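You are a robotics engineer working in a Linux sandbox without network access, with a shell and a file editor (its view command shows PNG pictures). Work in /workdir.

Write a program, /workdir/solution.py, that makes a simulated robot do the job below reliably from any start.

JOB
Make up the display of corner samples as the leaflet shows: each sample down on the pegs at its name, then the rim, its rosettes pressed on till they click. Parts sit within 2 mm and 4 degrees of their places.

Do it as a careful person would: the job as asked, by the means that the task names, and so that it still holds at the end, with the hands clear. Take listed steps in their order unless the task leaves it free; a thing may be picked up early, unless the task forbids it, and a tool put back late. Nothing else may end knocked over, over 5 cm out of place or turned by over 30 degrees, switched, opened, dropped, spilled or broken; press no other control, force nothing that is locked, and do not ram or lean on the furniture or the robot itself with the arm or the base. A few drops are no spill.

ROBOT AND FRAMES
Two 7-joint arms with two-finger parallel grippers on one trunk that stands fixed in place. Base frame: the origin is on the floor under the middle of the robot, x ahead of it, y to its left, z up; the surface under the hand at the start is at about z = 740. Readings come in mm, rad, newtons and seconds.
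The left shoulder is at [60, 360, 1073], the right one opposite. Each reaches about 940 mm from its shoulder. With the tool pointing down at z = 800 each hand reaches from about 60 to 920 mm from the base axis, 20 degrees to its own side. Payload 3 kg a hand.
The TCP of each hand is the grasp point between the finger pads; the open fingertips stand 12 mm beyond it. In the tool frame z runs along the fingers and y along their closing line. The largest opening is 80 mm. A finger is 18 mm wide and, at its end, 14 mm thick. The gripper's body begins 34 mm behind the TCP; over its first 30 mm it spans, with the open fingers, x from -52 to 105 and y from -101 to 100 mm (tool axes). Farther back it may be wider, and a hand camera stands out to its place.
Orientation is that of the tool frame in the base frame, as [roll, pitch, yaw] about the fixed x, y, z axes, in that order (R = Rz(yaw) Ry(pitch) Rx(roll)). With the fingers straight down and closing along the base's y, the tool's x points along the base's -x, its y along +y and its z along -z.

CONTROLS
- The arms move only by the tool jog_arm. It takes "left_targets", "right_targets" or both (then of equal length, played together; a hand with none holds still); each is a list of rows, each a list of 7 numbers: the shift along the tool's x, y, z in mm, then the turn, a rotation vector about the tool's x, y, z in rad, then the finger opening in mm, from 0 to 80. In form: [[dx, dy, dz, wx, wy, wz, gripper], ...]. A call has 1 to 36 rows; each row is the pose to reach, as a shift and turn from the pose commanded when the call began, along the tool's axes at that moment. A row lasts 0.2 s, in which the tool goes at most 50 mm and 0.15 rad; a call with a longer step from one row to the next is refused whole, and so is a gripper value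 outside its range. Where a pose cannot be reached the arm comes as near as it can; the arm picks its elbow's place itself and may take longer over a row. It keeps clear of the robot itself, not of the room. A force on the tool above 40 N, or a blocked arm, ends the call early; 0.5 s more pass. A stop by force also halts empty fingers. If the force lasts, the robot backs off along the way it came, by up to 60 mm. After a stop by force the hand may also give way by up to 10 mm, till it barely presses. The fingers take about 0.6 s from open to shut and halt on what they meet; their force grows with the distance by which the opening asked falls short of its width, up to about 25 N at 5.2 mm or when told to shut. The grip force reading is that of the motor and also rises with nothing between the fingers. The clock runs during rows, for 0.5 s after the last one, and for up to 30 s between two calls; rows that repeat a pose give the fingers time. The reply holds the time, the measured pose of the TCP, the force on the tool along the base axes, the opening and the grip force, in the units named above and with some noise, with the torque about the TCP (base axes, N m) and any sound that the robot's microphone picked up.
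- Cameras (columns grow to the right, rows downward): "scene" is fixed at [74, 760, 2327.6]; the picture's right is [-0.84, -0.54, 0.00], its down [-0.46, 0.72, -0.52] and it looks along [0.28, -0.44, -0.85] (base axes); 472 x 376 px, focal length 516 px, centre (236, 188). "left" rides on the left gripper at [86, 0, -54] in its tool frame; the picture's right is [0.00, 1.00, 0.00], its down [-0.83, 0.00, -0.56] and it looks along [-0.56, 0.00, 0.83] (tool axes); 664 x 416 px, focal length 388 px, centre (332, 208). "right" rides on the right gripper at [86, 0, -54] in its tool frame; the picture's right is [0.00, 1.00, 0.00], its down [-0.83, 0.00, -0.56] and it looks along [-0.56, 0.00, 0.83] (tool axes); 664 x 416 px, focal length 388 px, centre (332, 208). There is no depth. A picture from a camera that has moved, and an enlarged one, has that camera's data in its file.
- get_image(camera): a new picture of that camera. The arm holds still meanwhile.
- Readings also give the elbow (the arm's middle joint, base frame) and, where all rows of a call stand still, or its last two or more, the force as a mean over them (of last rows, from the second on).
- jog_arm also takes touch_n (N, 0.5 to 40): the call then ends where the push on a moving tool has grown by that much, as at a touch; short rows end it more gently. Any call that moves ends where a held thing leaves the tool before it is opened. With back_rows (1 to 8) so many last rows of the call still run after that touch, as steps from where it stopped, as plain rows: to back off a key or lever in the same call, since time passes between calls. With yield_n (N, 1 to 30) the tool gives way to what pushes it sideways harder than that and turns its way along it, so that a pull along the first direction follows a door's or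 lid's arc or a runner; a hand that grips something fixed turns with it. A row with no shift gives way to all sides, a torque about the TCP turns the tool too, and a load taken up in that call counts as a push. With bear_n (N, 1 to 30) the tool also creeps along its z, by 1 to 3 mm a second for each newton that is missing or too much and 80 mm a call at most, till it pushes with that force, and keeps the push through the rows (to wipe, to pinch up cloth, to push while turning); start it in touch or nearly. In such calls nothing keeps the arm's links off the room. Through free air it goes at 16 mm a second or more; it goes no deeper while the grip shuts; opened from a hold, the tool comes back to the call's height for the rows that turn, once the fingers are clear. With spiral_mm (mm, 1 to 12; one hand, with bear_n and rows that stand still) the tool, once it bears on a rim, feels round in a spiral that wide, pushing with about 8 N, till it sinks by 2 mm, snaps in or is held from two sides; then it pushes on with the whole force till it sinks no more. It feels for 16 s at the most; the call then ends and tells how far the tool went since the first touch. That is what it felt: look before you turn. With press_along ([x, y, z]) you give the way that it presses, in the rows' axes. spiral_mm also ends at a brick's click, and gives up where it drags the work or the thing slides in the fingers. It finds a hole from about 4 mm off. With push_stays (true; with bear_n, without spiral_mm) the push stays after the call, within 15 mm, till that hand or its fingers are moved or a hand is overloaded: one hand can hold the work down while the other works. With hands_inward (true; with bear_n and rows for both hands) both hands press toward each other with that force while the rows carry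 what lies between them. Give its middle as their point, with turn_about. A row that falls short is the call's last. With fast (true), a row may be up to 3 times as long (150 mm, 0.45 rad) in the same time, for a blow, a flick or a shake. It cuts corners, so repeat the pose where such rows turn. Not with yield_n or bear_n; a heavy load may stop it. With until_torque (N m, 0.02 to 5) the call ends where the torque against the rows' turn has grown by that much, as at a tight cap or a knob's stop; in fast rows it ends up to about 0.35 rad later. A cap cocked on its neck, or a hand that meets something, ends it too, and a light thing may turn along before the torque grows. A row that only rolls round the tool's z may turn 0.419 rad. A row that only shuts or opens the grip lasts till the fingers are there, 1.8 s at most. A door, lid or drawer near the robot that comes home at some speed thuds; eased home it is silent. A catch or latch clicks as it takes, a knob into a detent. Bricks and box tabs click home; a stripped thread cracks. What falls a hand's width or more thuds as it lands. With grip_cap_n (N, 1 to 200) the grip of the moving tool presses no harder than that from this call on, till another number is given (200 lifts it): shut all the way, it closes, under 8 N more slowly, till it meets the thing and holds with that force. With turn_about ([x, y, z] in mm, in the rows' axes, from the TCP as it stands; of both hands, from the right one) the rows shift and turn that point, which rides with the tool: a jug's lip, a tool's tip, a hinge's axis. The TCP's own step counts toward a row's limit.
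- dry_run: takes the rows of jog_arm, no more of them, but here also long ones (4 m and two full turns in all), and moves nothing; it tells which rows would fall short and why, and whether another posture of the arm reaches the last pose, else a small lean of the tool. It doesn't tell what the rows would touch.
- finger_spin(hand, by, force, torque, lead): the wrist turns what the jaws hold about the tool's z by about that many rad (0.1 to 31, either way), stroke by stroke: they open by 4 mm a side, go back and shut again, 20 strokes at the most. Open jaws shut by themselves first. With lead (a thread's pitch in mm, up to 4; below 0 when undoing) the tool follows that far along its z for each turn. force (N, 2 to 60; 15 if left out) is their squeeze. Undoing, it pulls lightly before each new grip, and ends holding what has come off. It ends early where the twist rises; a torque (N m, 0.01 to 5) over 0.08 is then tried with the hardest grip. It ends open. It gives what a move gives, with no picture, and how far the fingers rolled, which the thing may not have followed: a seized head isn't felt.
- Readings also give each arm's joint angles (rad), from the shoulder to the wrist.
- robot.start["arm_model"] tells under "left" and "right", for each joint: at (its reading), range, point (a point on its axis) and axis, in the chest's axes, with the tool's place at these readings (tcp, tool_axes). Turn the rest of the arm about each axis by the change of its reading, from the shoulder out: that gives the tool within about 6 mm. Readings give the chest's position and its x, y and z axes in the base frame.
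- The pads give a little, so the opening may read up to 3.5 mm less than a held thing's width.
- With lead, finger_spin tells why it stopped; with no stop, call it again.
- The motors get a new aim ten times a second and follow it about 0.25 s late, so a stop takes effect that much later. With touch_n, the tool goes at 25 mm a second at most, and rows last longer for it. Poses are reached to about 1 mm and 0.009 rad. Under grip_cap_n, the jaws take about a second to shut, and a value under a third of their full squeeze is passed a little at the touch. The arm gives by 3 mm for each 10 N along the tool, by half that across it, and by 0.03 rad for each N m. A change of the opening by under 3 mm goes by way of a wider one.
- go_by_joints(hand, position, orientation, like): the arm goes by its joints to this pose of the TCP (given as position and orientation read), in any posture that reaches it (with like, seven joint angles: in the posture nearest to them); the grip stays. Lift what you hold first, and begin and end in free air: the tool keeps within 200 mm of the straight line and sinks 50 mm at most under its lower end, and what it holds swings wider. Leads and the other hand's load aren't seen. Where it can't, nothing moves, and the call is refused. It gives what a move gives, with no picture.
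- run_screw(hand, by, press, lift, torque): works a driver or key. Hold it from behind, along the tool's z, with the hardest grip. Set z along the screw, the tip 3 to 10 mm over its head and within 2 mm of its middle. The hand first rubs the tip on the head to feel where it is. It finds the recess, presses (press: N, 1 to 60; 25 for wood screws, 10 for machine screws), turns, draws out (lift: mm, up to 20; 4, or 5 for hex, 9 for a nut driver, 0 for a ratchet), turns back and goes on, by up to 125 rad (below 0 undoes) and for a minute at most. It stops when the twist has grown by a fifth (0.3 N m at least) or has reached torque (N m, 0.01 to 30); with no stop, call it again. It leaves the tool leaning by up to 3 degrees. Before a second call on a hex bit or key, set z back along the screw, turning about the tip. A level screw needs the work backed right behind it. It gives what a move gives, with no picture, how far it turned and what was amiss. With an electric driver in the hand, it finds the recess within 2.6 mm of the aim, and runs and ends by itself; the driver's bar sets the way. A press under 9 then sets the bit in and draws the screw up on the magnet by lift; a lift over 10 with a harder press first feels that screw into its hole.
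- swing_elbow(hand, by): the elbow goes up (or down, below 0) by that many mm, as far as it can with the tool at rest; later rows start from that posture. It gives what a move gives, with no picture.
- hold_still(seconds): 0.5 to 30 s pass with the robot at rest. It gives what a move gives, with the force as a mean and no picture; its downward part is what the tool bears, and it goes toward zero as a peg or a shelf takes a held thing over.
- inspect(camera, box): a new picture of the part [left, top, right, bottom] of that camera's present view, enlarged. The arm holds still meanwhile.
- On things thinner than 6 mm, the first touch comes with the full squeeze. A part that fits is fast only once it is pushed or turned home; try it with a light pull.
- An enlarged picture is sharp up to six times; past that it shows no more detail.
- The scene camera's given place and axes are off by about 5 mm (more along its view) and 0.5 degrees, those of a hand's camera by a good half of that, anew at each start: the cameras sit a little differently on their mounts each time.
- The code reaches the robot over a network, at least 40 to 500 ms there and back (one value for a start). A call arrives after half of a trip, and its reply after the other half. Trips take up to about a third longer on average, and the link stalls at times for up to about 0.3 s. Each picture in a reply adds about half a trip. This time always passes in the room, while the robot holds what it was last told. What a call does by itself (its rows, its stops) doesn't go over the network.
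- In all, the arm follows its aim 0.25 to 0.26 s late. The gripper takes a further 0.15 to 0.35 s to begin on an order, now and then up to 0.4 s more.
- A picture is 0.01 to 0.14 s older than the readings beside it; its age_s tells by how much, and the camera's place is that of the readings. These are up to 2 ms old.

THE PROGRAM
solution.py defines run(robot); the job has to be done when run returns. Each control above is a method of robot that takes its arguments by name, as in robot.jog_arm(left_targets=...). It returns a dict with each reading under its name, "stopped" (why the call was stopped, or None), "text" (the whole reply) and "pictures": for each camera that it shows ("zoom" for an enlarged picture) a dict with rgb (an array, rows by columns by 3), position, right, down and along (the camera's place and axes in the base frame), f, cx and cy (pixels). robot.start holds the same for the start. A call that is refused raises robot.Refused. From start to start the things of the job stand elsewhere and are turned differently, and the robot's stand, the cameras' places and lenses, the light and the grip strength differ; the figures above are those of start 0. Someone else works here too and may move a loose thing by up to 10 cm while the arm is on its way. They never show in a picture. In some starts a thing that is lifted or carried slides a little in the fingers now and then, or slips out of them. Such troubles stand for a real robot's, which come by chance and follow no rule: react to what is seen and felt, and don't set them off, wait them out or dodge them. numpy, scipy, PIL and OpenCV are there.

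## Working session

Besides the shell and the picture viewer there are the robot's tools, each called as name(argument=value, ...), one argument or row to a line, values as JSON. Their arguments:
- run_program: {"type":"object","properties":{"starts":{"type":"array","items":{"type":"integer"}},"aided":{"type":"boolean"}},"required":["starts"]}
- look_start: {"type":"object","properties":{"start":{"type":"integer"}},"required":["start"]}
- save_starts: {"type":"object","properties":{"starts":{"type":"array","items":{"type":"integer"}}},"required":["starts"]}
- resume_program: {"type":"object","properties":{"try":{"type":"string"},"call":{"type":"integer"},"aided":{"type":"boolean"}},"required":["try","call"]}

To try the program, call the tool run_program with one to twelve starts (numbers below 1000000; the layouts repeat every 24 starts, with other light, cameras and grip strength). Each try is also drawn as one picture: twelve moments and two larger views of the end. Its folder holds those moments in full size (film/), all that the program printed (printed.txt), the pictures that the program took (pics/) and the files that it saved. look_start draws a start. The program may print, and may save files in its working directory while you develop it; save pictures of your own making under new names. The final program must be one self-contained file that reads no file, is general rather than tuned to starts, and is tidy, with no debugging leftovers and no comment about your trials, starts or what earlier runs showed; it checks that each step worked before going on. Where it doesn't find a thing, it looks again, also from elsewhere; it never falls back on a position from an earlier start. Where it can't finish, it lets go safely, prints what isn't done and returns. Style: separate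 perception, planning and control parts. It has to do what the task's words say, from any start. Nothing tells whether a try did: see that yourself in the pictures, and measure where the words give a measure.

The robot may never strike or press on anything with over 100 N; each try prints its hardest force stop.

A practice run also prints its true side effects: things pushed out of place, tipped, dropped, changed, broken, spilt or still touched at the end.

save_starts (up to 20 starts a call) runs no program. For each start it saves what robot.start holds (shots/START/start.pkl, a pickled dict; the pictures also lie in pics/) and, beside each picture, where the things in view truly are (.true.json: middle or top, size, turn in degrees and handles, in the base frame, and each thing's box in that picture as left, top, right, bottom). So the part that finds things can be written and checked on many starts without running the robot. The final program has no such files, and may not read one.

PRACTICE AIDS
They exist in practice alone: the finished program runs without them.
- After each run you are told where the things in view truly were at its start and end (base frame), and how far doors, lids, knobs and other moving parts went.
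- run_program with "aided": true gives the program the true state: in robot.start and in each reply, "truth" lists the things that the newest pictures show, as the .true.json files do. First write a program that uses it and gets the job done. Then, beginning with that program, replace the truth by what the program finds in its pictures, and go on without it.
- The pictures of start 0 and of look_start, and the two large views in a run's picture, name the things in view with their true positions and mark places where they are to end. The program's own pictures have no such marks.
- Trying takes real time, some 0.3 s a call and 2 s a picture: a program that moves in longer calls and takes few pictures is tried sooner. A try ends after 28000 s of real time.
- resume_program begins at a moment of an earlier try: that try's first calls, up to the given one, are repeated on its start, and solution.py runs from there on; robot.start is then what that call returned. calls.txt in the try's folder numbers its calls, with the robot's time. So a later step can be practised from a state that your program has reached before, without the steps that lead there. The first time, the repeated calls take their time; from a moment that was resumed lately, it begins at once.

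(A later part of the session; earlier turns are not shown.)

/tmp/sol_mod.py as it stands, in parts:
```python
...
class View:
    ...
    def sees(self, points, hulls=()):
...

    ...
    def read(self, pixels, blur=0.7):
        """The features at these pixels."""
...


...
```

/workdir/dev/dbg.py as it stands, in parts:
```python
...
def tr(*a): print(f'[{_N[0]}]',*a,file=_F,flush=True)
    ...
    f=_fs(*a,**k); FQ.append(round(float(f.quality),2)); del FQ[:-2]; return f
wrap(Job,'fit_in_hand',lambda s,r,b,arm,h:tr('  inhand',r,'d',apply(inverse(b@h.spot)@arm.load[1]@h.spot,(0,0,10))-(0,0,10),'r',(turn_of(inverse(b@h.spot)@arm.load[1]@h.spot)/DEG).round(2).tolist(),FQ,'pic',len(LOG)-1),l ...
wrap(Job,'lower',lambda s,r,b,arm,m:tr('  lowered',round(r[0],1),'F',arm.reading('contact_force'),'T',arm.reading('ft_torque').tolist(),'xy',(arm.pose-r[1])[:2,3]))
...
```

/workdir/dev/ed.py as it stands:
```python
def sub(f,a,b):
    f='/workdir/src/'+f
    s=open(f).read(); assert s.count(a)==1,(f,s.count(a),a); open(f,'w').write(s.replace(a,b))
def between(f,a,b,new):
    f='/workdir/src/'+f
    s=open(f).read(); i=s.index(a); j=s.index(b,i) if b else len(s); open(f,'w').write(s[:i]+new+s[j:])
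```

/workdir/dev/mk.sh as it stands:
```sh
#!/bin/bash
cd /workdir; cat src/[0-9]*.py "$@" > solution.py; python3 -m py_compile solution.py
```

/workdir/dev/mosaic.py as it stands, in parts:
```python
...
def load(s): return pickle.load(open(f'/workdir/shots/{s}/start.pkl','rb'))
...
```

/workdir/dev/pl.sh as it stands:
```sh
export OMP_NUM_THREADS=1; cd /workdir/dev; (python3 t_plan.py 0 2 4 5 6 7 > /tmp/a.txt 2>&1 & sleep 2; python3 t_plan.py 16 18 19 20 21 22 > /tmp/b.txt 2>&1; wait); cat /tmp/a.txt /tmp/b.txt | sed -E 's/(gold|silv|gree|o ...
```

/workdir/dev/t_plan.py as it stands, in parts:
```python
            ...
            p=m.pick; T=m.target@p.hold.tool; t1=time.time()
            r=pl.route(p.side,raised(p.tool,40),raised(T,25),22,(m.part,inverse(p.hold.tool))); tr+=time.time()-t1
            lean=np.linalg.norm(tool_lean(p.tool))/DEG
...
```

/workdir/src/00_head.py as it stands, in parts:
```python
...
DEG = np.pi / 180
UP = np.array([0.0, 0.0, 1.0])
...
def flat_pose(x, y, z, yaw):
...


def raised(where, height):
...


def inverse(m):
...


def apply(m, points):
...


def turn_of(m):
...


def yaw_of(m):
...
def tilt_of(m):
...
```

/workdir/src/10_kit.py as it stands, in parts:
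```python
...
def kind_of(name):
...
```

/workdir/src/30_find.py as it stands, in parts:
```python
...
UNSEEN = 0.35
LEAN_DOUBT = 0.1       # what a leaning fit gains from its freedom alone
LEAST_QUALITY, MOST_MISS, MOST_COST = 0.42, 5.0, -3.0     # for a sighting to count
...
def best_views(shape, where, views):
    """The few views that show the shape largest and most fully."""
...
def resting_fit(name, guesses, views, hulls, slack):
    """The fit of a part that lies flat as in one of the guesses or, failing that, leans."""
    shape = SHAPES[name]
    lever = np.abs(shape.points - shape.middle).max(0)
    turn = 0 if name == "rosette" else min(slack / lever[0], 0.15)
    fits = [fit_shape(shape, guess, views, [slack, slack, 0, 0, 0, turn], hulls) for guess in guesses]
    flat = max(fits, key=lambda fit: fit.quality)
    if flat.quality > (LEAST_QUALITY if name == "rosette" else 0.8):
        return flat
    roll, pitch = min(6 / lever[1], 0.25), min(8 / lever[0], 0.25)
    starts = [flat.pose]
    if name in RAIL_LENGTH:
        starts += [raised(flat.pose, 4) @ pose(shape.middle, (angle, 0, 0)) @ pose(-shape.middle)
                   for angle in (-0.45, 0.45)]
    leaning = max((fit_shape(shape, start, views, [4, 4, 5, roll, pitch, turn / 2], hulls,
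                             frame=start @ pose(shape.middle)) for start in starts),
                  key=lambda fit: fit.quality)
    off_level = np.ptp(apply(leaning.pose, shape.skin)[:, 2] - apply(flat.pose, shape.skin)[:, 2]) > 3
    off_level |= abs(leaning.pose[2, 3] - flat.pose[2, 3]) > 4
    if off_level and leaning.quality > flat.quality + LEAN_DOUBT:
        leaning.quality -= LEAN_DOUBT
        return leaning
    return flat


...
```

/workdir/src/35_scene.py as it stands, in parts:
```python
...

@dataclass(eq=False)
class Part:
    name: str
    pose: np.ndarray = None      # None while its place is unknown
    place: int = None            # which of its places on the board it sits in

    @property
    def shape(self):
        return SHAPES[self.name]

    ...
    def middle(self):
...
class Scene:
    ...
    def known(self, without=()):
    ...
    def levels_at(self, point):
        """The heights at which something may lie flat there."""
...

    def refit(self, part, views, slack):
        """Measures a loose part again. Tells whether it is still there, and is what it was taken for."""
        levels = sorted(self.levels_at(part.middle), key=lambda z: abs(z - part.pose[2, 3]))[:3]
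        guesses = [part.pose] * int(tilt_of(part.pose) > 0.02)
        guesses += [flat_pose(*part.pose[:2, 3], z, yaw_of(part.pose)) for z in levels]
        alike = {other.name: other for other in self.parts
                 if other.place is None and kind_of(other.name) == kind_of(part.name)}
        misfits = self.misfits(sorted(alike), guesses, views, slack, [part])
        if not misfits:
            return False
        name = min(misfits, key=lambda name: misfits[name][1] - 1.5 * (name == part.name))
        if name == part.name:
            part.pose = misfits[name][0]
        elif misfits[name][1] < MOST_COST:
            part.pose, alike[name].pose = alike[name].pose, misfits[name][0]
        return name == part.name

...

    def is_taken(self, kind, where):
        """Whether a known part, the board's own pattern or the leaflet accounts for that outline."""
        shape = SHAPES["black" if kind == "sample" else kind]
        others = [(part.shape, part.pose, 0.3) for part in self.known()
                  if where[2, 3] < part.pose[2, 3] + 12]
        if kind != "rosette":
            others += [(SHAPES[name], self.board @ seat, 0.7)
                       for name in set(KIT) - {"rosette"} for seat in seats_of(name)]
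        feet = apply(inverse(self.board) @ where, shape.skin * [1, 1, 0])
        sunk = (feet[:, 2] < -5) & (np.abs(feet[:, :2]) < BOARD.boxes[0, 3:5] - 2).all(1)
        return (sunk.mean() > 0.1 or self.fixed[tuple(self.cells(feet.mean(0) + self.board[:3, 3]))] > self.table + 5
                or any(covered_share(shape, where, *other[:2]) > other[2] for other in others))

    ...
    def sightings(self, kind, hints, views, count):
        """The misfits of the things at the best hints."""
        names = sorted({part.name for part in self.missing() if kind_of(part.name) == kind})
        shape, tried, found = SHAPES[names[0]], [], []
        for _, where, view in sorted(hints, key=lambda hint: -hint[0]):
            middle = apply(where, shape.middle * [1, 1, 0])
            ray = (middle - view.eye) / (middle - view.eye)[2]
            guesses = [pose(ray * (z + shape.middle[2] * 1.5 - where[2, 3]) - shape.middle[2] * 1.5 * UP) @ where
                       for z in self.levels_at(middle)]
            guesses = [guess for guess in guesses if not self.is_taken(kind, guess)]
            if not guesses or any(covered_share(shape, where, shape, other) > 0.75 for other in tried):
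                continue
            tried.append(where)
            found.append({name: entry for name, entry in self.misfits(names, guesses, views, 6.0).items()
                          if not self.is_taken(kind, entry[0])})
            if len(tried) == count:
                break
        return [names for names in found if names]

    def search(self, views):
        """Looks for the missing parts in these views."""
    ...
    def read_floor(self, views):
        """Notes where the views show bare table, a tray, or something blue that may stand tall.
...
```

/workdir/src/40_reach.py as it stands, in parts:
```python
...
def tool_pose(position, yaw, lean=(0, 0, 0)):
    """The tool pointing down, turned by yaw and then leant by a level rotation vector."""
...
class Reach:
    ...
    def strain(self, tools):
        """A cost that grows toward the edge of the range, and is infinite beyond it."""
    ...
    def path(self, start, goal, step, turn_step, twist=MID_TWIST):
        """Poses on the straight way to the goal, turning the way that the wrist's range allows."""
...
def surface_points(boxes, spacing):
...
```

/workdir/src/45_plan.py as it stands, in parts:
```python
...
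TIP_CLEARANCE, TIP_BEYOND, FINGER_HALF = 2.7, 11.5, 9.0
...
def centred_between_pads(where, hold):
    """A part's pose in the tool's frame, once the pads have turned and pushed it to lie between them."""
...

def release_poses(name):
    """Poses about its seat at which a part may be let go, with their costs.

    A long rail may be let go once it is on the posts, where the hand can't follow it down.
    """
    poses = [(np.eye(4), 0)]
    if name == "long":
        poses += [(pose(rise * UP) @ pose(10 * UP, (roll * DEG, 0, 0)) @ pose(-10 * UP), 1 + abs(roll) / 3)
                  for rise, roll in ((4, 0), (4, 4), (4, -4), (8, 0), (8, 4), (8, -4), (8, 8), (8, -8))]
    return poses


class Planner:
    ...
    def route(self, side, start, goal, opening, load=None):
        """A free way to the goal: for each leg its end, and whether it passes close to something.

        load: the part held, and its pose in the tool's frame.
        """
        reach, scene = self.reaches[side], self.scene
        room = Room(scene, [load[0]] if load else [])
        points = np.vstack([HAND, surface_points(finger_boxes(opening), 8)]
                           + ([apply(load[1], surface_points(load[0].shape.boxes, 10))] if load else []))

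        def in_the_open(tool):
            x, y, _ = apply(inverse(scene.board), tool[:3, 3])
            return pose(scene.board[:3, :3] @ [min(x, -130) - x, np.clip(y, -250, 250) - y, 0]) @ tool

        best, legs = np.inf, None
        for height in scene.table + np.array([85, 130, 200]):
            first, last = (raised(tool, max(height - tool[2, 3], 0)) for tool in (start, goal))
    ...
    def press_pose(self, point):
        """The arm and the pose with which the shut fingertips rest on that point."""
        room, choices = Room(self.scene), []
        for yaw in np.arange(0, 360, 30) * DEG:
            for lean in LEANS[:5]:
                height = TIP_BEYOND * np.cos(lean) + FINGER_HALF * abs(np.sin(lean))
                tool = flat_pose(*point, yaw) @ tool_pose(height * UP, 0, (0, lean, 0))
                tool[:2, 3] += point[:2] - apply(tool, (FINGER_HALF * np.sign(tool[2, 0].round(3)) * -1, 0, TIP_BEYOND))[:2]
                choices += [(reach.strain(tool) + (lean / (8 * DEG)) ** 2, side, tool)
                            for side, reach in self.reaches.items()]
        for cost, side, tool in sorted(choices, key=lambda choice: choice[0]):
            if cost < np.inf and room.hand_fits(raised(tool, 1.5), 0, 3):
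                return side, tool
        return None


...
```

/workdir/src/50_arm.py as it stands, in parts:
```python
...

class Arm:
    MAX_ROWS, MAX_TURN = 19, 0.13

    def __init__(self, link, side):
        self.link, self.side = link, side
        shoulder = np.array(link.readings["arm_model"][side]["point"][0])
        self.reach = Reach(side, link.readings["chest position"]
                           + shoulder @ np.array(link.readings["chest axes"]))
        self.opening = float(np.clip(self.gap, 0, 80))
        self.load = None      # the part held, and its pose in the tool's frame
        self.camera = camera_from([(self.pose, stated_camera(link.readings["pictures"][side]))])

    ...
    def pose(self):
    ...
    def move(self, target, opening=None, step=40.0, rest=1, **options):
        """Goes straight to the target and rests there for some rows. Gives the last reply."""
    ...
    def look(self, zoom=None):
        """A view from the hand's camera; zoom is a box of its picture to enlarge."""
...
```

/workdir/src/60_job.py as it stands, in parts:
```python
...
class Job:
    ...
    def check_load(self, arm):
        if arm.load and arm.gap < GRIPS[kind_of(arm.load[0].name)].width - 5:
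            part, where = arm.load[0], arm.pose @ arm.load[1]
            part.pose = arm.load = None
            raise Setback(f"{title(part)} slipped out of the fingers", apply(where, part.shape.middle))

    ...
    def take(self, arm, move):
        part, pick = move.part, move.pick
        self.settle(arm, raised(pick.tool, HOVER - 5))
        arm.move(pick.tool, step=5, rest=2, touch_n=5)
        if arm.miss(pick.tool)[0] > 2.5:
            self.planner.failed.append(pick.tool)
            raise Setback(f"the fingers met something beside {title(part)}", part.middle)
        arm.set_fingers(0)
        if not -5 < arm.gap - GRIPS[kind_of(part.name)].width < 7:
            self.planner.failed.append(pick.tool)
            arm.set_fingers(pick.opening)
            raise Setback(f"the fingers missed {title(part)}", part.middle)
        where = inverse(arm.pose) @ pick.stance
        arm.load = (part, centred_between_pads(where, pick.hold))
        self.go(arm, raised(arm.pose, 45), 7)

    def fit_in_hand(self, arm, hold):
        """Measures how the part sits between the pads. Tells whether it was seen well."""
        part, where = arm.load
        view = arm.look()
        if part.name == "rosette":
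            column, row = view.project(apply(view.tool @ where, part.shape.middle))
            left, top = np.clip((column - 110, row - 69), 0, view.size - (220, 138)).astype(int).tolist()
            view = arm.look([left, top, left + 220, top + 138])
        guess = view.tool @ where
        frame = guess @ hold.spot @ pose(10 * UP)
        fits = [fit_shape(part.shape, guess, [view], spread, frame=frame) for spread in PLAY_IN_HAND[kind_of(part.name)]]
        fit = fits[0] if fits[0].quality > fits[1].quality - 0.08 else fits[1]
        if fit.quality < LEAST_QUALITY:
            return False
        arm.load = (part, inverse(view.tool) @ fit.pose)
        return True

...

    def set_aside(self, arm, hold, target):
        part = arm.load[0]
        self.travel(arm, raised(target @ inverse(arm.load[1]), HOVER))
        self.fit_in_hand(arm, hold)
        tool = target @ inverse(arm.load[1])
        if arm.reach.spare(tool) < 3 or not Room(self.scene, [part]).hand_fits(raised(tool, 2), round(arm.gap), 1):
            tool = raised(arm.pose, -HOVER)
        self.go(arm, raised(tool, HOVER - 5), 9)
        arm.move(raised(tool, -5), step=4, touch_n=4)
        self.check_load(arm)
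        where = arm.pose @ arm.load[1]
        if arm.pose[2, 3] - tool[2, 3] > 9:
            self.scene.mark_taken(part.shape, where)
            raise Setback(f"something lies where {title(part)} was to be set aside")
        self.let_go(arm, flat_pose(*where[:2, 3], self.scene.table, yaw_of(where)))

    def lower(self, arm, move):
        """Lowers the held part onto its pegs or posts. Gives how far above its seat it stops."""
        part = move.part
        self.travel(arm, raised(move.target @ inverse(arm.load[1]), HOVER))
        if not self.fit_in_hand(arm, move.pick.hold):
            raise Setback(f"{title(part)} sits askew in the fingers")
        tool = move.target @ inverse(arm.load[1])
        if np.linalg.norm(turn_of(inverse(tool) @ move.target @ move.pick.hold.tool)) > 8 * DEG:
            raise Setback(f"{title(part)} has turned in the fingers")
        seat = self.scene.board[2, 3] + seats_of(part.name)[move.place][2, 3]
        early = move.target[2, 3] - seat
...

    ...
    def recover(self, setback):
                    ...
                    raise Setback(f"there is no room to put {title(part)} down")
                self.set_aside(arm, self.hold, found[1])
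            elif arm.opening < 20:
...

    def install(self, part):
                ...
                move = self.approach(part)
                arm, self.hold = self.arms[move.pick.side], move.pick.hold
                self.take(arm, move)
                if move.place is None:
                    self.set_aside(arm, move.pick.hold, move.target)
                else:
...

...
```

```bash
cd /workdir && cat > /tmp/e1.py <<'EOF'
import sys; sys.path.insert(0,'/workdir/dev')
from ed import *
between('35_scene.py','    def refit(self','    def is_taken', '''    def on_other_levels(self, shape, where, view, levels):
        """The flat poses on those levels at which the view would show the shape in the same spot."""
        top = apply(where, shape.middle * [1, 1, 1.5])
        ray = (top - view.eye) / (top - view.eye)[2]
        flat = pose(top, yaw_of(where) * UP) @ pose(-shape.middle * [1, 1, 1.5])
        return [pose(ray * (z - flat[2, 3])) @ flat for z in levels]

    def refit(self, part, views, slack):
        """Measures a loose part again. Tells whether it is still there, and is what it was taken for.

        It takes two views to tell on which level it lies.
        """
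        showing = best_views(part.shape, part.pose, views)
        if not showing:
            return False
        levels = sorted(self.levels_at(part.middle), key=lambda z: abs(z - part.pose[2, 3]))
        guesses = [part.pose] * int(tilt_of(part.pose) > 0.02)
        guesses += self.on_other_levels(part.shape, part.pose, showing[0], levels[:3 if showing[1:] else 1])
        alike = {other.name: other for other in self.parts
                 if other.place is None and kind_of(other.name) == kind_of(part.name)}
        misfits = self.misfits(sorted(alike), guesses, views, slack, [part])
        if not misfits:
            return False
        name = min(misfits, key=lambda name: misfits[name][1] - 1.5 * (name == part.name))
        if name == part.name:
            part.pose = misfits[name][0]
        elif misfits[name][1] < MOST_COST:
            part.pose, alike[name].pose = alike[name].pose, misfits[name][0]
        return name == part.name

    def update(self, views):
        """Measures the loose parts in these views, forgets those that are gone, and seeks missing ones."""
        for part in self.known():
            if part.place is not None or part.pose is None:
                continue
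            before, points = part.pose, apply(part.pose, part.shape.skin)
            showing = [view for view in best_views(part.shape, part.pose, views)
                       if view.sees(points).mean() > 0.7 and np.linalg.norm(view.eye - part.middle) < 450]
            if showing and not self.refit(part, showing, 4.0) and part.pose is before:
                part.pose = None
        self.search(views)
        self.read_floor(views)

''')
sub('35_scene.py','''            middle = apply(where, shape.middle * [1, 1, 0])
            ray = (middle - view.eye) / (middle - view.eye)[2]
            guesses = [pose(ray * (z + shape.middle[2] * 1.5 - where[2, 3]) - shape.middle[2] * 1.5 * UP) @ where
                       for z in self.levels_at(middle)]
''','''            guesses = self.on_other_levels(shape, raised(where, -1.5 * shape.middle[2]), view,
                                           self.levels_at(apply(where, shape.middle)))
''')
sub('30_find.py','''    flat = max(fits, key=lambda fit: fit.quality)
''','''    flat = max(fits, key=lambda fit: fit.quality + FIRST_GUESS_CREDIT * (fit is fits[0]))
''')
sub('30_find.py','''LEAN_DOUBT = 0.1 ''','''FIRST_GUESS_CREDIT = 0.03
LEAN_DOUBT = 0.1 ''')
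# load as a small record
sub('50_arm.py','''class Arm:
''','''class Arm:
''')
sub('50_arm.py',"self.load = None      # the part held, and its pose in the tool's frame","self.load = None")
sub('45_plan.py','''def release_poses(name):''','''@dataclass(eq=False)
class Load:
    """A part in the hand."""
    part: Part
    hold: Hold
    where: np.ndarray     # the part's pose in the tool's frame


def release_poses(name):''')
sub('45_plan.py','''        """A free way to the goal: for each leg its end, and whether it passes close to something.

        load: the part held, and its pose in the tool's frame.
        """
''','''        """A free way to the goal: for each leg its end, and whether it passes close to something."""
''')
sub('45_plan.py','[load[0]] if load','[load.part] if load')
sub('45_plan.py','apply(load[1], surface_points(load[0].shape.boxes, 10))','apply(load.where, surface_points(load.part.shape.boxes, 10))')
between('45_plan.py','                height = TIP_BEYOND * np.cos(lean) + FINGER_HALF * abs(np.sin(lean))\n                tool = flat','                choices += [(reach.strain(tool) + (lean / (8','''                lowest_edge = (FINGER_HALF * np.sign(lean), 0, TIP_BEYOND)
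                tool = flat_pose(*point, yaw) @ tool_pose((0, 0, 0), 0, (0, lean, 0)) @ pose(-np.array(lowest_edge))
''')
f='/workdir/src/60_job.py'; s=open(f).read()
s=s.replace('''        arm.load = (part, centred_between_pads(where, pick.hold))''','''        arm.load = Load(part, pick.hold, centred_between_pads(where, pick.hold))''')
s=s.replace('''        part, where = arm.load
        view = arm.look()''','''        part, hold, where = arm.load.part, arm.load.hold, arm.load.where
        view = arm.look()''')
s=s.replace("arm.load = (part, inverse(view.tool) @ fit.pose)","arm.load.where = inverse(view.tool) @ fit.pose")
s=s.replace("                part, where = arm.load\n","                part, where = arm.load.part, arm.load.where\n")
s=s.replace('arm.load[0]','arm.load.part').replace('arm.load[1]','arm.load.where')
s=s.replace('def fit_in_hand(self, arm, hold)','def fit_in_hand(self, arm)').replace('self.fit_in_hand(arm, hold)','self.fit_in_hand(arm)').replace('self.fit_in_hand(arm, move.pick.hold)','self.fit_in_hand(arm)')
s=s.replace('def set_aside(self, arm, hold, target)','def set_aside(self, arm, target)').replace('self.set_aside(arm, self.hold, found[1])','self.set_aside(arm, found[1])').replace('self.set_aside(arm, move.pick.hold, move.target)','self.set_aside(arm, move.target)')
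s=s.replace("arm, self.hold = self.arms[move.pick.side], move.pick.hold","arm = self.arms[move.pick.side]")
open(f,'w').write(s)
f='/workdir/dev/dbg.py'; s=open(f).read()
s=s.replace("lambda s,r,b,arm,h:tr('  inhand',r,'d',apply(inverse(b@h.spot)@arm.load[1]@h.spot,(0,0,10))-(0,0,10),'r',(turn_of(inverse(b@h.spot)@arm.load[1]@h.spot)/DEG).round(2).tolist(),FQ,'pic',len(LOG)-1),lambda s,arm,h:arm.load[1])",
"lambda s,r,b,arm:tr('  inhand',r,'d',apply(inverse(b@arm.load.hold.spot)@arm.load.where@arm.load.hold.spot,(0,0,10))-(0,0,10),'r',(turn_of(inverse(b@arm.load.hold.spot)@arm.load.where@arm.load.hold.spot)/DEG).round(2).tolist(),FQ,'pic',len(LOG)-1),lambda s,arm:arm.load.where)")
open(f,'w').write(s)
f='/workdir/dev/t_plan.py'; s=open(f).read()
s=s.replace("(m.part,inverse(p.hold.tool))","Load(m.part,p.hold,inverse(p.hold.tool))"); open(f,'w').write(s)
EOF
python3 /tmp/e1.py && dev/mk.sh dev/dbg.py && cd dev && cat > /tmp/t1.py <<'EOF'
import sys; sys.path.insert(0,'/workdir/dev')
from lib import *
for lean in (0,.2,-.2):
    t=tool_pose((0,0,0),0,(0,lean,0))@pose(-np.array((9*np.sign(lean),0,11.5)))
    print(lean,apply(t,[(9,0,11.5),(-9,0,11.5)]).ravel())
EOF
python3 /tmp/t1.py; cat t_hint.py
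```

```text
0 [-9.  0.  0.  9.  0.  0.]
0.2 [ 0.    0.    0.   17.64  0.   -3.58]
-0.2 [-17.64   0.    -3.58   0.     0.     0.  ]
from lib import *
C=pickle.load(open('cals.pkl','rb'))
def sviews(s):
    l=L(f'009_start{s}'); return [View(e[2],C[s][0][e[1]],80) for e in l]
def tr(s):
    T=[tpose(t) for t in truth(s) if 'ros' not in t['name']]
    return T
if __name__=='__main__':
  for s in map(int,sys.argv[1:]):
    V=sviews(s); T=tr(s); H=[]; t0=time.time()
    for i in (0,4,5,6,7,11,12,13): H+=[(*h,i) for h in outline_hints(V[i],['sample','short','long'],760)]
    print(s,len(H),round(time.time()-t0,1))
    H.sort(key=lambda h:-h[0]); keep=[]
    for sc,k,w,i in H:
        sh=SHAPES['black' if k=='sample' else k]; m=apply(w,sh.middle); per=2*np.pi if k=='sample' else np.pi
        da=lambda a,b:abs((yaw_of(a)-yaw_of(b)+per/2)%per-per/2)
        if any(k==k2 and np.linalg.norm(m-m2)<12 and da(w,w2)<.25 for _,k2,w2,m2,_ in keep): continue
        t=[n for n,u in T if (k==n or (k=='sample' and n not in RAIL_LENGTH)) and np.linalg.norm((m-apply(u,sh.middle))[:2])<10 and da(w,u)<.15]
        keep.append((sc,k,w,m,t[0] if t else '-'))
    for k in ('sample','short','long'): print('  ',k,sum(e[1]==k for e in keep),' '.join(f'{t[:3]}{sc*100:.0f}' for sc,k2,w,m,t in [e for e in keep if e[1]==k][:24 if k=='sample' else 7]))
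```

```bash
cd /workdir && cat > /tmp/e1.py <<'EOF'
import sys; sys.path.insert(0,'/workdir/dev')
from ed import *
sub('30_find.py',' + FIRST_GUESS_CREDIT * (fit is fits[0])','')
sub('30_find.py','FIRST_GUESS_CREDIT = 0.03\n','')
sub('45_plan.py','''                lowest_edge = (FINGER_HALF * np.sign(lean), 0, TIP_BEYOND)
                tool = flat_pose(*point, yaw) @ tool_pose((0, 0, 0), 0, (0, lean, 0)) @ pose(-np.array(lowest_edge))
''','''                lowest_edge = pose((-FINGER_HALF * np.sign(lean), 0, TIP_BEYOND))
                tool = flat_pose(*point, yaw) @ tool_pose((0, 0, 0), 0, (0, lean, 0)) @ inverse(lowest_edge)
''')
EOF
python3 /tmp/e1.py && dev/mk.sh dev/dbg.py
```

```text
(no output)
```

run_program(
  starts=[1,3,8,9],
)

```text
start 1: the program ran to its end; ended at 961 s after 545 calls; force stops 0; side effects: none; picture: runs/019_start1/film.png
truly, at the start (base frame, mm): gold corner sample middle [569.0, 235.0, 761.0], turned 135.0 degrees; black corner sample middle [679.0, -346.0, 760.0], turned 135.0 degrees; red corner sample middle [706.0, 234.0, 761.0], turned 135.0 degrees; white corner sample middle [770.0, -346.0, 761.0], turned 135.0 degrees; green corner sample middle [543.0, -346.0, 760.0], turned 135.0 degrees; brown corner sample middle [660.0, 235.0, 761.0], turned 135.0 degrees; blue corner sample middle [634.0, -346.0, 761.0], turned 135.0 degrees; silver corner sample middle [524.0, 235.0, 761.0], turned 135.0 degrees; orange corner sample middle [588.0, -346.0, 760.0], turned 135.0 degrees; purple corner sample middle [751.0, 234.0, 761.0], turned 135.0 degrees; beige corner sample middle [725.0, -346.0, 760.0], turned 135.0 degrees; pink corner sample middle [615.0, 235.0, 761.0], turned 135.0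 degrees; short rim rail middle [662.0, 330.0, 758.0], turned 0.0 degrees; long rim rail middle [680.0, -441.0, 758.0], turned 0.0 degrees; short rim rail middle [609.0, 427.0, 755.0], turned -156.0 degrees; long rim rail middle [680.0, -489.0, 758.0], turned 0.0 degrees
truly, at the end (base frame, mm): gold corner sample middle [720.0, 23.0, 764.0], turned -135.0 degrees; black corner sample middle [721.0, -22.0, 763.0], turned -135.0 degrees; red corner sample middle [720.0, -68.0, 764.0], turned -135.0 degrees; white corner sample middle [710.0, -361.0, 761.0], turned 97.0 degrees; green corner sample middle [412.0, -215.0, 749.0], turned 90.0 degrees; brown corner sample middle [411.0, -350.0, 750.0], turned 180.0 degrees; blue corner sample middle [351.0, -22.0, 750.0], turned 90.0 degrees; silver corner sample middle [404.0, 143.0, 750.0], turned 135.0 degrees; orange corner sample middle [411.0, -81.0, 749.0], turned 90.0 degrees; purple corner sample middle [751.0, 234.0, 761.0], turned 135.0 degrees; beige corner sample middle [348.0, -153.0, 749.0], turned 2.0 degrees; pink corner sample middle [284.0, 53.0, 750.0], turned 135.0 degrees; short rim rail middle [662.0, 330.0, 758.0], turned 0.0 degrees; long rim rail middle [680.0, -441.0, 758.0], turned 0.0 degrees; short rim rail middle [609.0, 427.0, 755.0], turned -156.0 degrees; long rim rail middle [680.0, -489.0, 758.0], turned 0.0 degrees
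Setback: the white sample slipped out of the fingers.
Setback: the right arm was stopped: stopped in row 7 (right hand): the arm was blocked; the commanded pose is now the measured one.
Setback: the right arm was stopped: stopped in row 15 (right hand): the arm was blocked (forearm on something outside); the commanded pose is now the measured one.
Setback: the right arm was stopped: stopped in row 8 (right hand): the arm was blocked (forearm on something outside); the commanded pose is now the measured one.
Setback: the right arm was stopped: stopped in row 5 (right hand): the arm was blocked; the commanded pose is now the measured one.
Setback: the right arm was stopped: stopped in row 2 (right hand): the arm was blocked (forearm on something outside); the commanded pose is now the measured one.
Setback: the right arm was stopped: stopped in row 10 (right hand): the arm was blocked; the commanded pose is now the measured one.
Setback: the right arm was stopped: stopped in row 9 (right hand): the arm was blocked (forearm on something outside); the commanded pose is now the measured one.
Setback: the right arm was stopped: stopped in row 9 (right hand): the arm was blocked (forearm on something outside); the commanded pose is now the measured one.
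Stopped: the white sample could not be seated.
Setback: the right arm was stopped: stopped in row 2 (right hand): the arm was blocked; the commanded pose is now the measured one.
Not done: the white sample, the green sample, the walnut sample, the blue sample, the silver sample, the orange sample, the plum sample, the pine sample, the pink sample, a short rail, a short rail, a long rail, a long rail, a rosette, a rosette, a rosette, a rosette.

start 3: the program ran to its end; ended at 1724 s after 872 calls; force stops 0; side effects: pressed on wallx- with the arm or base; picture: runs/019_start3/film.png
truly, at the start (base frame, mm): gold corner sample middle [573.0, 214.0, 761.0], turned 135.0 degrees; black corner sample middle [679.0, -346.0, 760.0], turned 135.0 degrees; red corner sample middle [709.0, 214.0, 761.0], turned 135.0 degrees; white corner sample middle [770.0, -346.0, 761.0], turned 135.0 degrees; green corner sample middle [542.0, -346.0, 760.0], turned 135.0 degrees; brown corner sample middle [664.0, 214.0, 761.0], turned 135.0 degrees; blue corner sample middle [633.0, -346.0, 761.0], turned 135.0 degrees; silver corner sample middle [527.0, 214.0, 761.0], turned 135.0 degrees; orange corner sample middle [588.0, -346.0, 760.0], turned 135.0 degrees; purple corner sample middle [755.0, 214.0, 761.0], turned 135.0 degrees; beige corner sample middle [724.0, -346.0, 760.0], turned 135.0 degrees; pink corner sample middle [618.0, 214.0, 761.0], turned 135.0 degrees; short rim rail middle [556.0, 326.0, 758.0], turned -174.0 degrees; long rim rail middle [680.0, -441.0, 758.0], turned 0.0 degrees; short rim rail middle [675.0, 452.0, 747.0], turned 23.0 degrees; long rim rail middle [680.0, -489.0, 758.0], turned 0.0 degrees
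truly, at the end (base frame, mm): gold corner sample middle [720.0, 23.0, 764.0], turned -135.0 degrees; black corner sample middle [720.0, -23.0, 763.0], turned -135.0 degrees; red corner sample middle [720.0, -69.0, 764.0], turned -135.0 degrees; white corner sample middle [720.0, -114.0, 764.0], turned -135.0 degrees; green corner sample middle [720.0, -160.0, 763.0], turned -135.0 degrees; brown corner sample middle [721.0, -205.0, 764.0], turned -134.0 degrees; blue corner sample middle [589.0, 23.0, 764.0], turned -135.0 degrees; silver corner sample middle [589.0, -23.0, 764.0], turned -135.0 degrees; orange corner sample middle [589.0, -68.0, 763.0], turned -135.0 degrees; purple corner sample middle [755.0, 214.0, 761.0], turned 135.0 degrees; beige corner sample middle [349.0, -156.0, 749.0], turned 0.0 degrees; pink corner sample middle [286.0, 55.0, 750.0], turned 135.0 degrees; short rim rail middle [556.0, 325.0, 758.0], turned -174.0 degrees; long rim rail middle [680.0, -441.0, 758.0], turned 0.0 degrees; short rim rail middle [675.0, 452.0, 747.0], turned 23.0 degrees; long rim rail middle [680.0, -489.0, 758.0], turned 0.0 degrees
nd): the arm was blocked; the commanded pose is now the measured one.
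Setback: the right arm was stopped: stopped in row 12 (right hand): the arm was blocked (forearm on something outside); the commanded pose is now the measured one.
Setback: the right arm was stopped: stopped in row 14 (right hand): the arm was blocked; the commanded pose is now the measured one.
Setback: the right arm was stopped: stopped in row 15 (right hand): the arm was blocked (forearm on something outside); the commanded pose is now the measured one.
Setback: the silver sample is not where it was.
Setback: the left arm can't take up its pose.
Setback: the right arm was stopped: stopped in row 8 (right hand): the arm was blocked (forearm on something outside); the commanded pose is now the measured one.
Setback: the right arm was stopped: stopped in row 8 (right hand): the arm was blocked (forearm on something outside); the commanded pose is now the measured one.
Setback: the right arm was stopped: stopped in row 2 (right hand): the arm was blocked (forearm on something outside); the commanded pose is now the measured one.
Setback: the right arm was stopped: stopped in row 8 (right hand): the arm was blocked; the commanded pose is now the measured one.
Setback: the right arm was stopped: stopped in row 10 (right hand): the arm was blocked (forearm on something outside); the commanded pose is now the measured one.
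Setback: the right arm was stopped: stopped in row 5 (right hand): the arm was blocked (forearm on something outside); the commanded pose is now the measured one.
Setback: the right arm was stopped: stopped in row 2 (right hand): the arm was blocked; the commanded pose is now the measured one.
Setback: the right arm was stopped: stopped in row 3 (right hand): the arm was blocked (forearm on something outside); the commanded pose is now the measured one.
Setback: the right arm was stopped: stopped in row 3 (right hand): the arm was blocked; the commanded pose is now the measured one.
Setback: the right arm was stopped: stopped in row 2 (right hand): the arm was blocked (forearm on something outside); the commanded pose is now the measured one.
Stopped: the plum sample could not be seated.
Setback: the right arm was stopped: stopped in row 2 (right hand): the arm was blocked; the commanded pose is now the measured one.
Not done: the plum sample, the pine sample, the pink sample, a short rail, a short rail, a long rail, a long rail, a rosette, a rosette, a rosette, a rosette.

start 8: the program ran to its end; ended at 1250 s after 660 calls; force stops 1, the hardest at 40 N; side effects: pressed on wallx- with the arm or base; picture: runs/019_start8/film.png
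truly, at the start (base frame, mm): gold corner sample middle [570.0, 268.0, 761.0], turned 131.0 degrees; black corner sample middle [679.0, -346.0, 760.0], turned 135.0 degrees; red corner sample middle [706.0, 258.0, 761.0], turned 131.0 degrees; white corner sample middle [770.0, -346.0, 761.0], turned 135.0 degrees; green corner sample middle [543.0, -346.0, 760.0], turned 135.0 degrees; brown corner sample middle [661.0, 261.0, 761.0], turned 131.0 degrees; blue corner sample middle [634.0, -346.0, 761.0], turned 135.0 degrees; silver corner sample middle [525.0, 271.0, 761.0], turned 131.0 degrees; orange corner sample middle [588.0, -346.0, 760.0], turned 135.0 degrees; purple corner sample middle [752.0, 255.0, 761.0], turned 131.0 degrees; beige corner sample middle [725.0, -346.0, 760.0], turned 135.0 degrees; pink corner sample middle [616.0, 265.0, 761.0], turned 131.0 degrees; short rim rail middle [669.0, 356.0, 758.0], turned -4.0 degrees; long rim rail middle [680.0, -441.0, 758.0], turned 0.0 degrees; short rim rail middle [652.0, 454.0, 754.0], turned -22.0 degrees; long rim rail middle [742.0, -538.0, 747.0], turned -178.0 degrees
truly, at the end (base frame, mm): gold corner sample middle [720.0, 24.0, 764.0], turned -135.0 degrees; black corner sample middle [721.0, -22.0, 763.0], turned -135.0 degrees; red corner sample middle [721.0, -67.0, 764.0], turned -135.0 degrees; white corner sample middle [721.0, -114.0, 764.0], turned -135.0 degrees; green corner sample middle [721.0, -158.0, 763.0], turned -135.0 degrees; brown corner sample middle [721.0, -204.0, 764.0], turned -135.0 degrees; blue corner sample middle [589.0, 23.0, 764.0], turned -135.0 degrees; silver corner sample middle [590.0, -22.0, 764.0], turned -135.0 degrees; orange corner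 sample middle [590.0, -68.0, 763.0], turned -135.0 degrees; purple corner sample middle [752.0, 254.0, 761.0], turned 131.0 degrees; beige corner sample middle [412.0, -366.0, 749.0], turned -180.0 degrees; pink corner sample middle [299.0, 54.0, 750.0], turned 135.0 degrees; short rim rail middle [669.0, 355.0, 758.0], turned -4.0 degrees; long rim rail middle [680.0, -441.0, 758.0], turned 0.0 degrees; short rim rail middle [652.0, 454.0, 754.0], turned -22.0 degrees; long rim rail middle [742.0, -538.0, 747.0], turned -178.0 degrees
Setback: the right arm can't take up its pose.
Setback: the right arm was stopped: stopped in row 6 (right hand): the arm was blocked (forearm on something outside); the commanded pose is now the measured one.
Setback: the right arm was stopped: stopped in row 8 (right hand): the arm was blocked (forearm on something outside); the commanded pose is now the measured one.
Setback: the right arm was stopped: stopped in row 2 (right hand): the arm was blocked (forearm on something outside); the commanded pose is now the measured one.
Setback: the right arm was stopped: stopped in row 9 (right hand): the arm was blocked (forearm on something outside); the commanded pose is now the measured one.
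Setback: the right arm was stopped: stopped in row 9 (right hand): the arm was blocked (forearm on something outside); the commanded pose is now the measured one.
Setback: the right arm was stopped: stopped in row 4 (right hand): the arm was blocked (forearm on something outside); the commanded pose is now the measured one.
Setback: the right arm was stopped: stopped in row 9 (right hand): the arm was blocked (forearm on something outside); the commanded pose is now the measured one.
Setback: the right arm was stopped: stopped in row 8 (right hand): the arm was blocked (forearm on something outside); the commanded pose is now the measured one.
Setback: the right arm was stopped: stopped in row 6 (right hand): the arm was blocked (forearm on something outside); the commanded pose is now the measured one.
Setback: the right arm was stopped: stopped in row 7 (right hand): the arm was blocked (forearm on something outside); the commanded pose is now the measured one.
Stopped: the plum sample could not be seated.
Setback: the right arm was stopped: stopped in row 3 (right hand): the arm was blocked; the commanded pose is now the measured one.
Not done: the plum sample, the pine sample, the pink sample, a short rail, a short rail, a long rail, a long rail, a rosette, a rosette, a rosette, a rosette.

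start 9: the program ran to its end; ended at 804 s after 380 calls; force stops 1, the hardest at 40 N; side effects: none; picture: runs/019_start9/film.png
truly, at the start (base frame, mm): gold corner sample middle [567.0, 226.0, 761.0], turned 133.0 degrees; black corner sample middle [679.0, -346.0, 760.0], turned 135.0 degrees; red corner sample middle [704.0, 222.0, 761.0], turned 133.0 degrees; white corner sample middle [770.0, -346.0, 761.0], turned 135.0 degrees; green corner sample middle [542.0, -346.0, 760.0], turned 135.0 degrees; brown corner sample middle [658.0, 223.0, 761.0], turned 133.0 degrees; blue corner sample middle [633.0, -346.0, 761.0], turned 135.0 degrees; silver corner sample middle [522.0, 228.0, 761.0], turned 133.0 degrees; orange corner sample middle [588.0, -346.0, 760.0], turned 135.0 degrees; purple corner sample middle [749.0, 220.0, 761.0], turned 133.0 degrees; beige corner sample middle [724.0, -346.0, 760.0], turned 135.0 degrees; pink corner sample middle [613.0, 225.0, 761.0], turned 133.0 degrees; short rim rail middle [662.0, 318.0, 758.0], turned -2.0 degrees; long rim rail middle [680.0, -441.0, 758.0], turned 0.0 degrees; short rim rail middle [664.0, 366.0, 758.0], turned -2.0 degrees; long rim rail middle [669.0, -567.0, 747.0], turned -6.0 degrees
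truly, at the end (base frame, mm): gold corner sample middle [720.0, 23.0, 764.0], turned -135.0 degrees; black corner sample middle [720.0, -23.0, 763.0], turned -135.0 degrees; red corner sample middle [721.0, -68.0, 764.0], turned -135.0 degrees; white corner sample middle [720.0, -114.0, 764.0], turned -135.0 degrees; green corner sample middle [409.0, -216.0, 749.0], turned 90.0 degrees; brown corner sample middle [409.0, -350.0, 750.0], turned 180.0 degrees; blue corner sample middle [344.0, -22.0, 750.0], turned 135.0 degrees; silver corner sample middle [404.0, 129.0, 750.0], turned 135.0 degrees; orange corner sample middle [410.0, -97.0, 749.0], turned 90.0 degrees; purple corner sample middle [749.0, 220.0, 761.0], turned 133.0 degrees; beige corner sample middle [628.0, -296.0, 761.0], turned 111.0 degrees; pink corner sample middle [411.0, 279.0, 750.0], turned 90.0 degrees; short rim rail middle [662.0, 318.0, 758.0], turned -2.0 degrees; long rim rail middle [680.0, -441.0, 758.0], turned 0.0 degrees; short rim rail middle [664.0, 366.0, 758.0], turned -2.0 degrees; long rim rail middle [669.0, -567.0, 747.0], turned -6.0 degrees
Setback: the pine sample slipped out of the fingers.
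Setback: the right arm was stopped: stopped in row 4 (right hand): the arm was blocked (forearm on something outside); the commanded pose is now the measured one.
Setback: the right arm was stopped: stopped in row 9 (right hand): the arm was blocked (forearm on something outside); the commanded pose is now the measured one.
Setback: the right arm was stopped: stopped in row 4 (right hand): the arm was blocked (forearm on something outside); the commanded pose is now the measured one.
Setback: the right arm was stopped: stopped in row 4 (right hand): the arm was blocked (forearm on something outside); the commanded pose is now the measured one.
Setback: the right arm was stopped: stopped in row 2 (right hand): the arm was blocked; the commanded pose is now the measured one.
Setback: the right arm was stopped: stopped in row 2 (right hand): the arm was blocked; the commanded pose is now the measured one.
Setback: the right arm was stopped: stopped in row 2 (right hand): the arm was blocked; the commanded pose is now the measured one.
Setback: the right arm was stopped: stopped in row 2 (right hand): the arm was blocked; the commanded pose is now the measured one.
Setback: the right arm was stopped: stopped in row 3 (right hand): the arm was blocked; the commanded pose is now the measured one.
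Stopped: the green sample could not be seated.
Setback: the right arm was stopped: stopped in row 2 (right hand): the arm was blocked (forearm on something outside); the commanded pose is now the measured one.
Not done: the green sample, the walnut sample, the blue sample, the silver sample, the orange sample, the plum sample, the pine sample, the pink sample, a short rail, a short rail, a long rail, a long rail, a rosette, a rosette, a rosette, a rosette.
```

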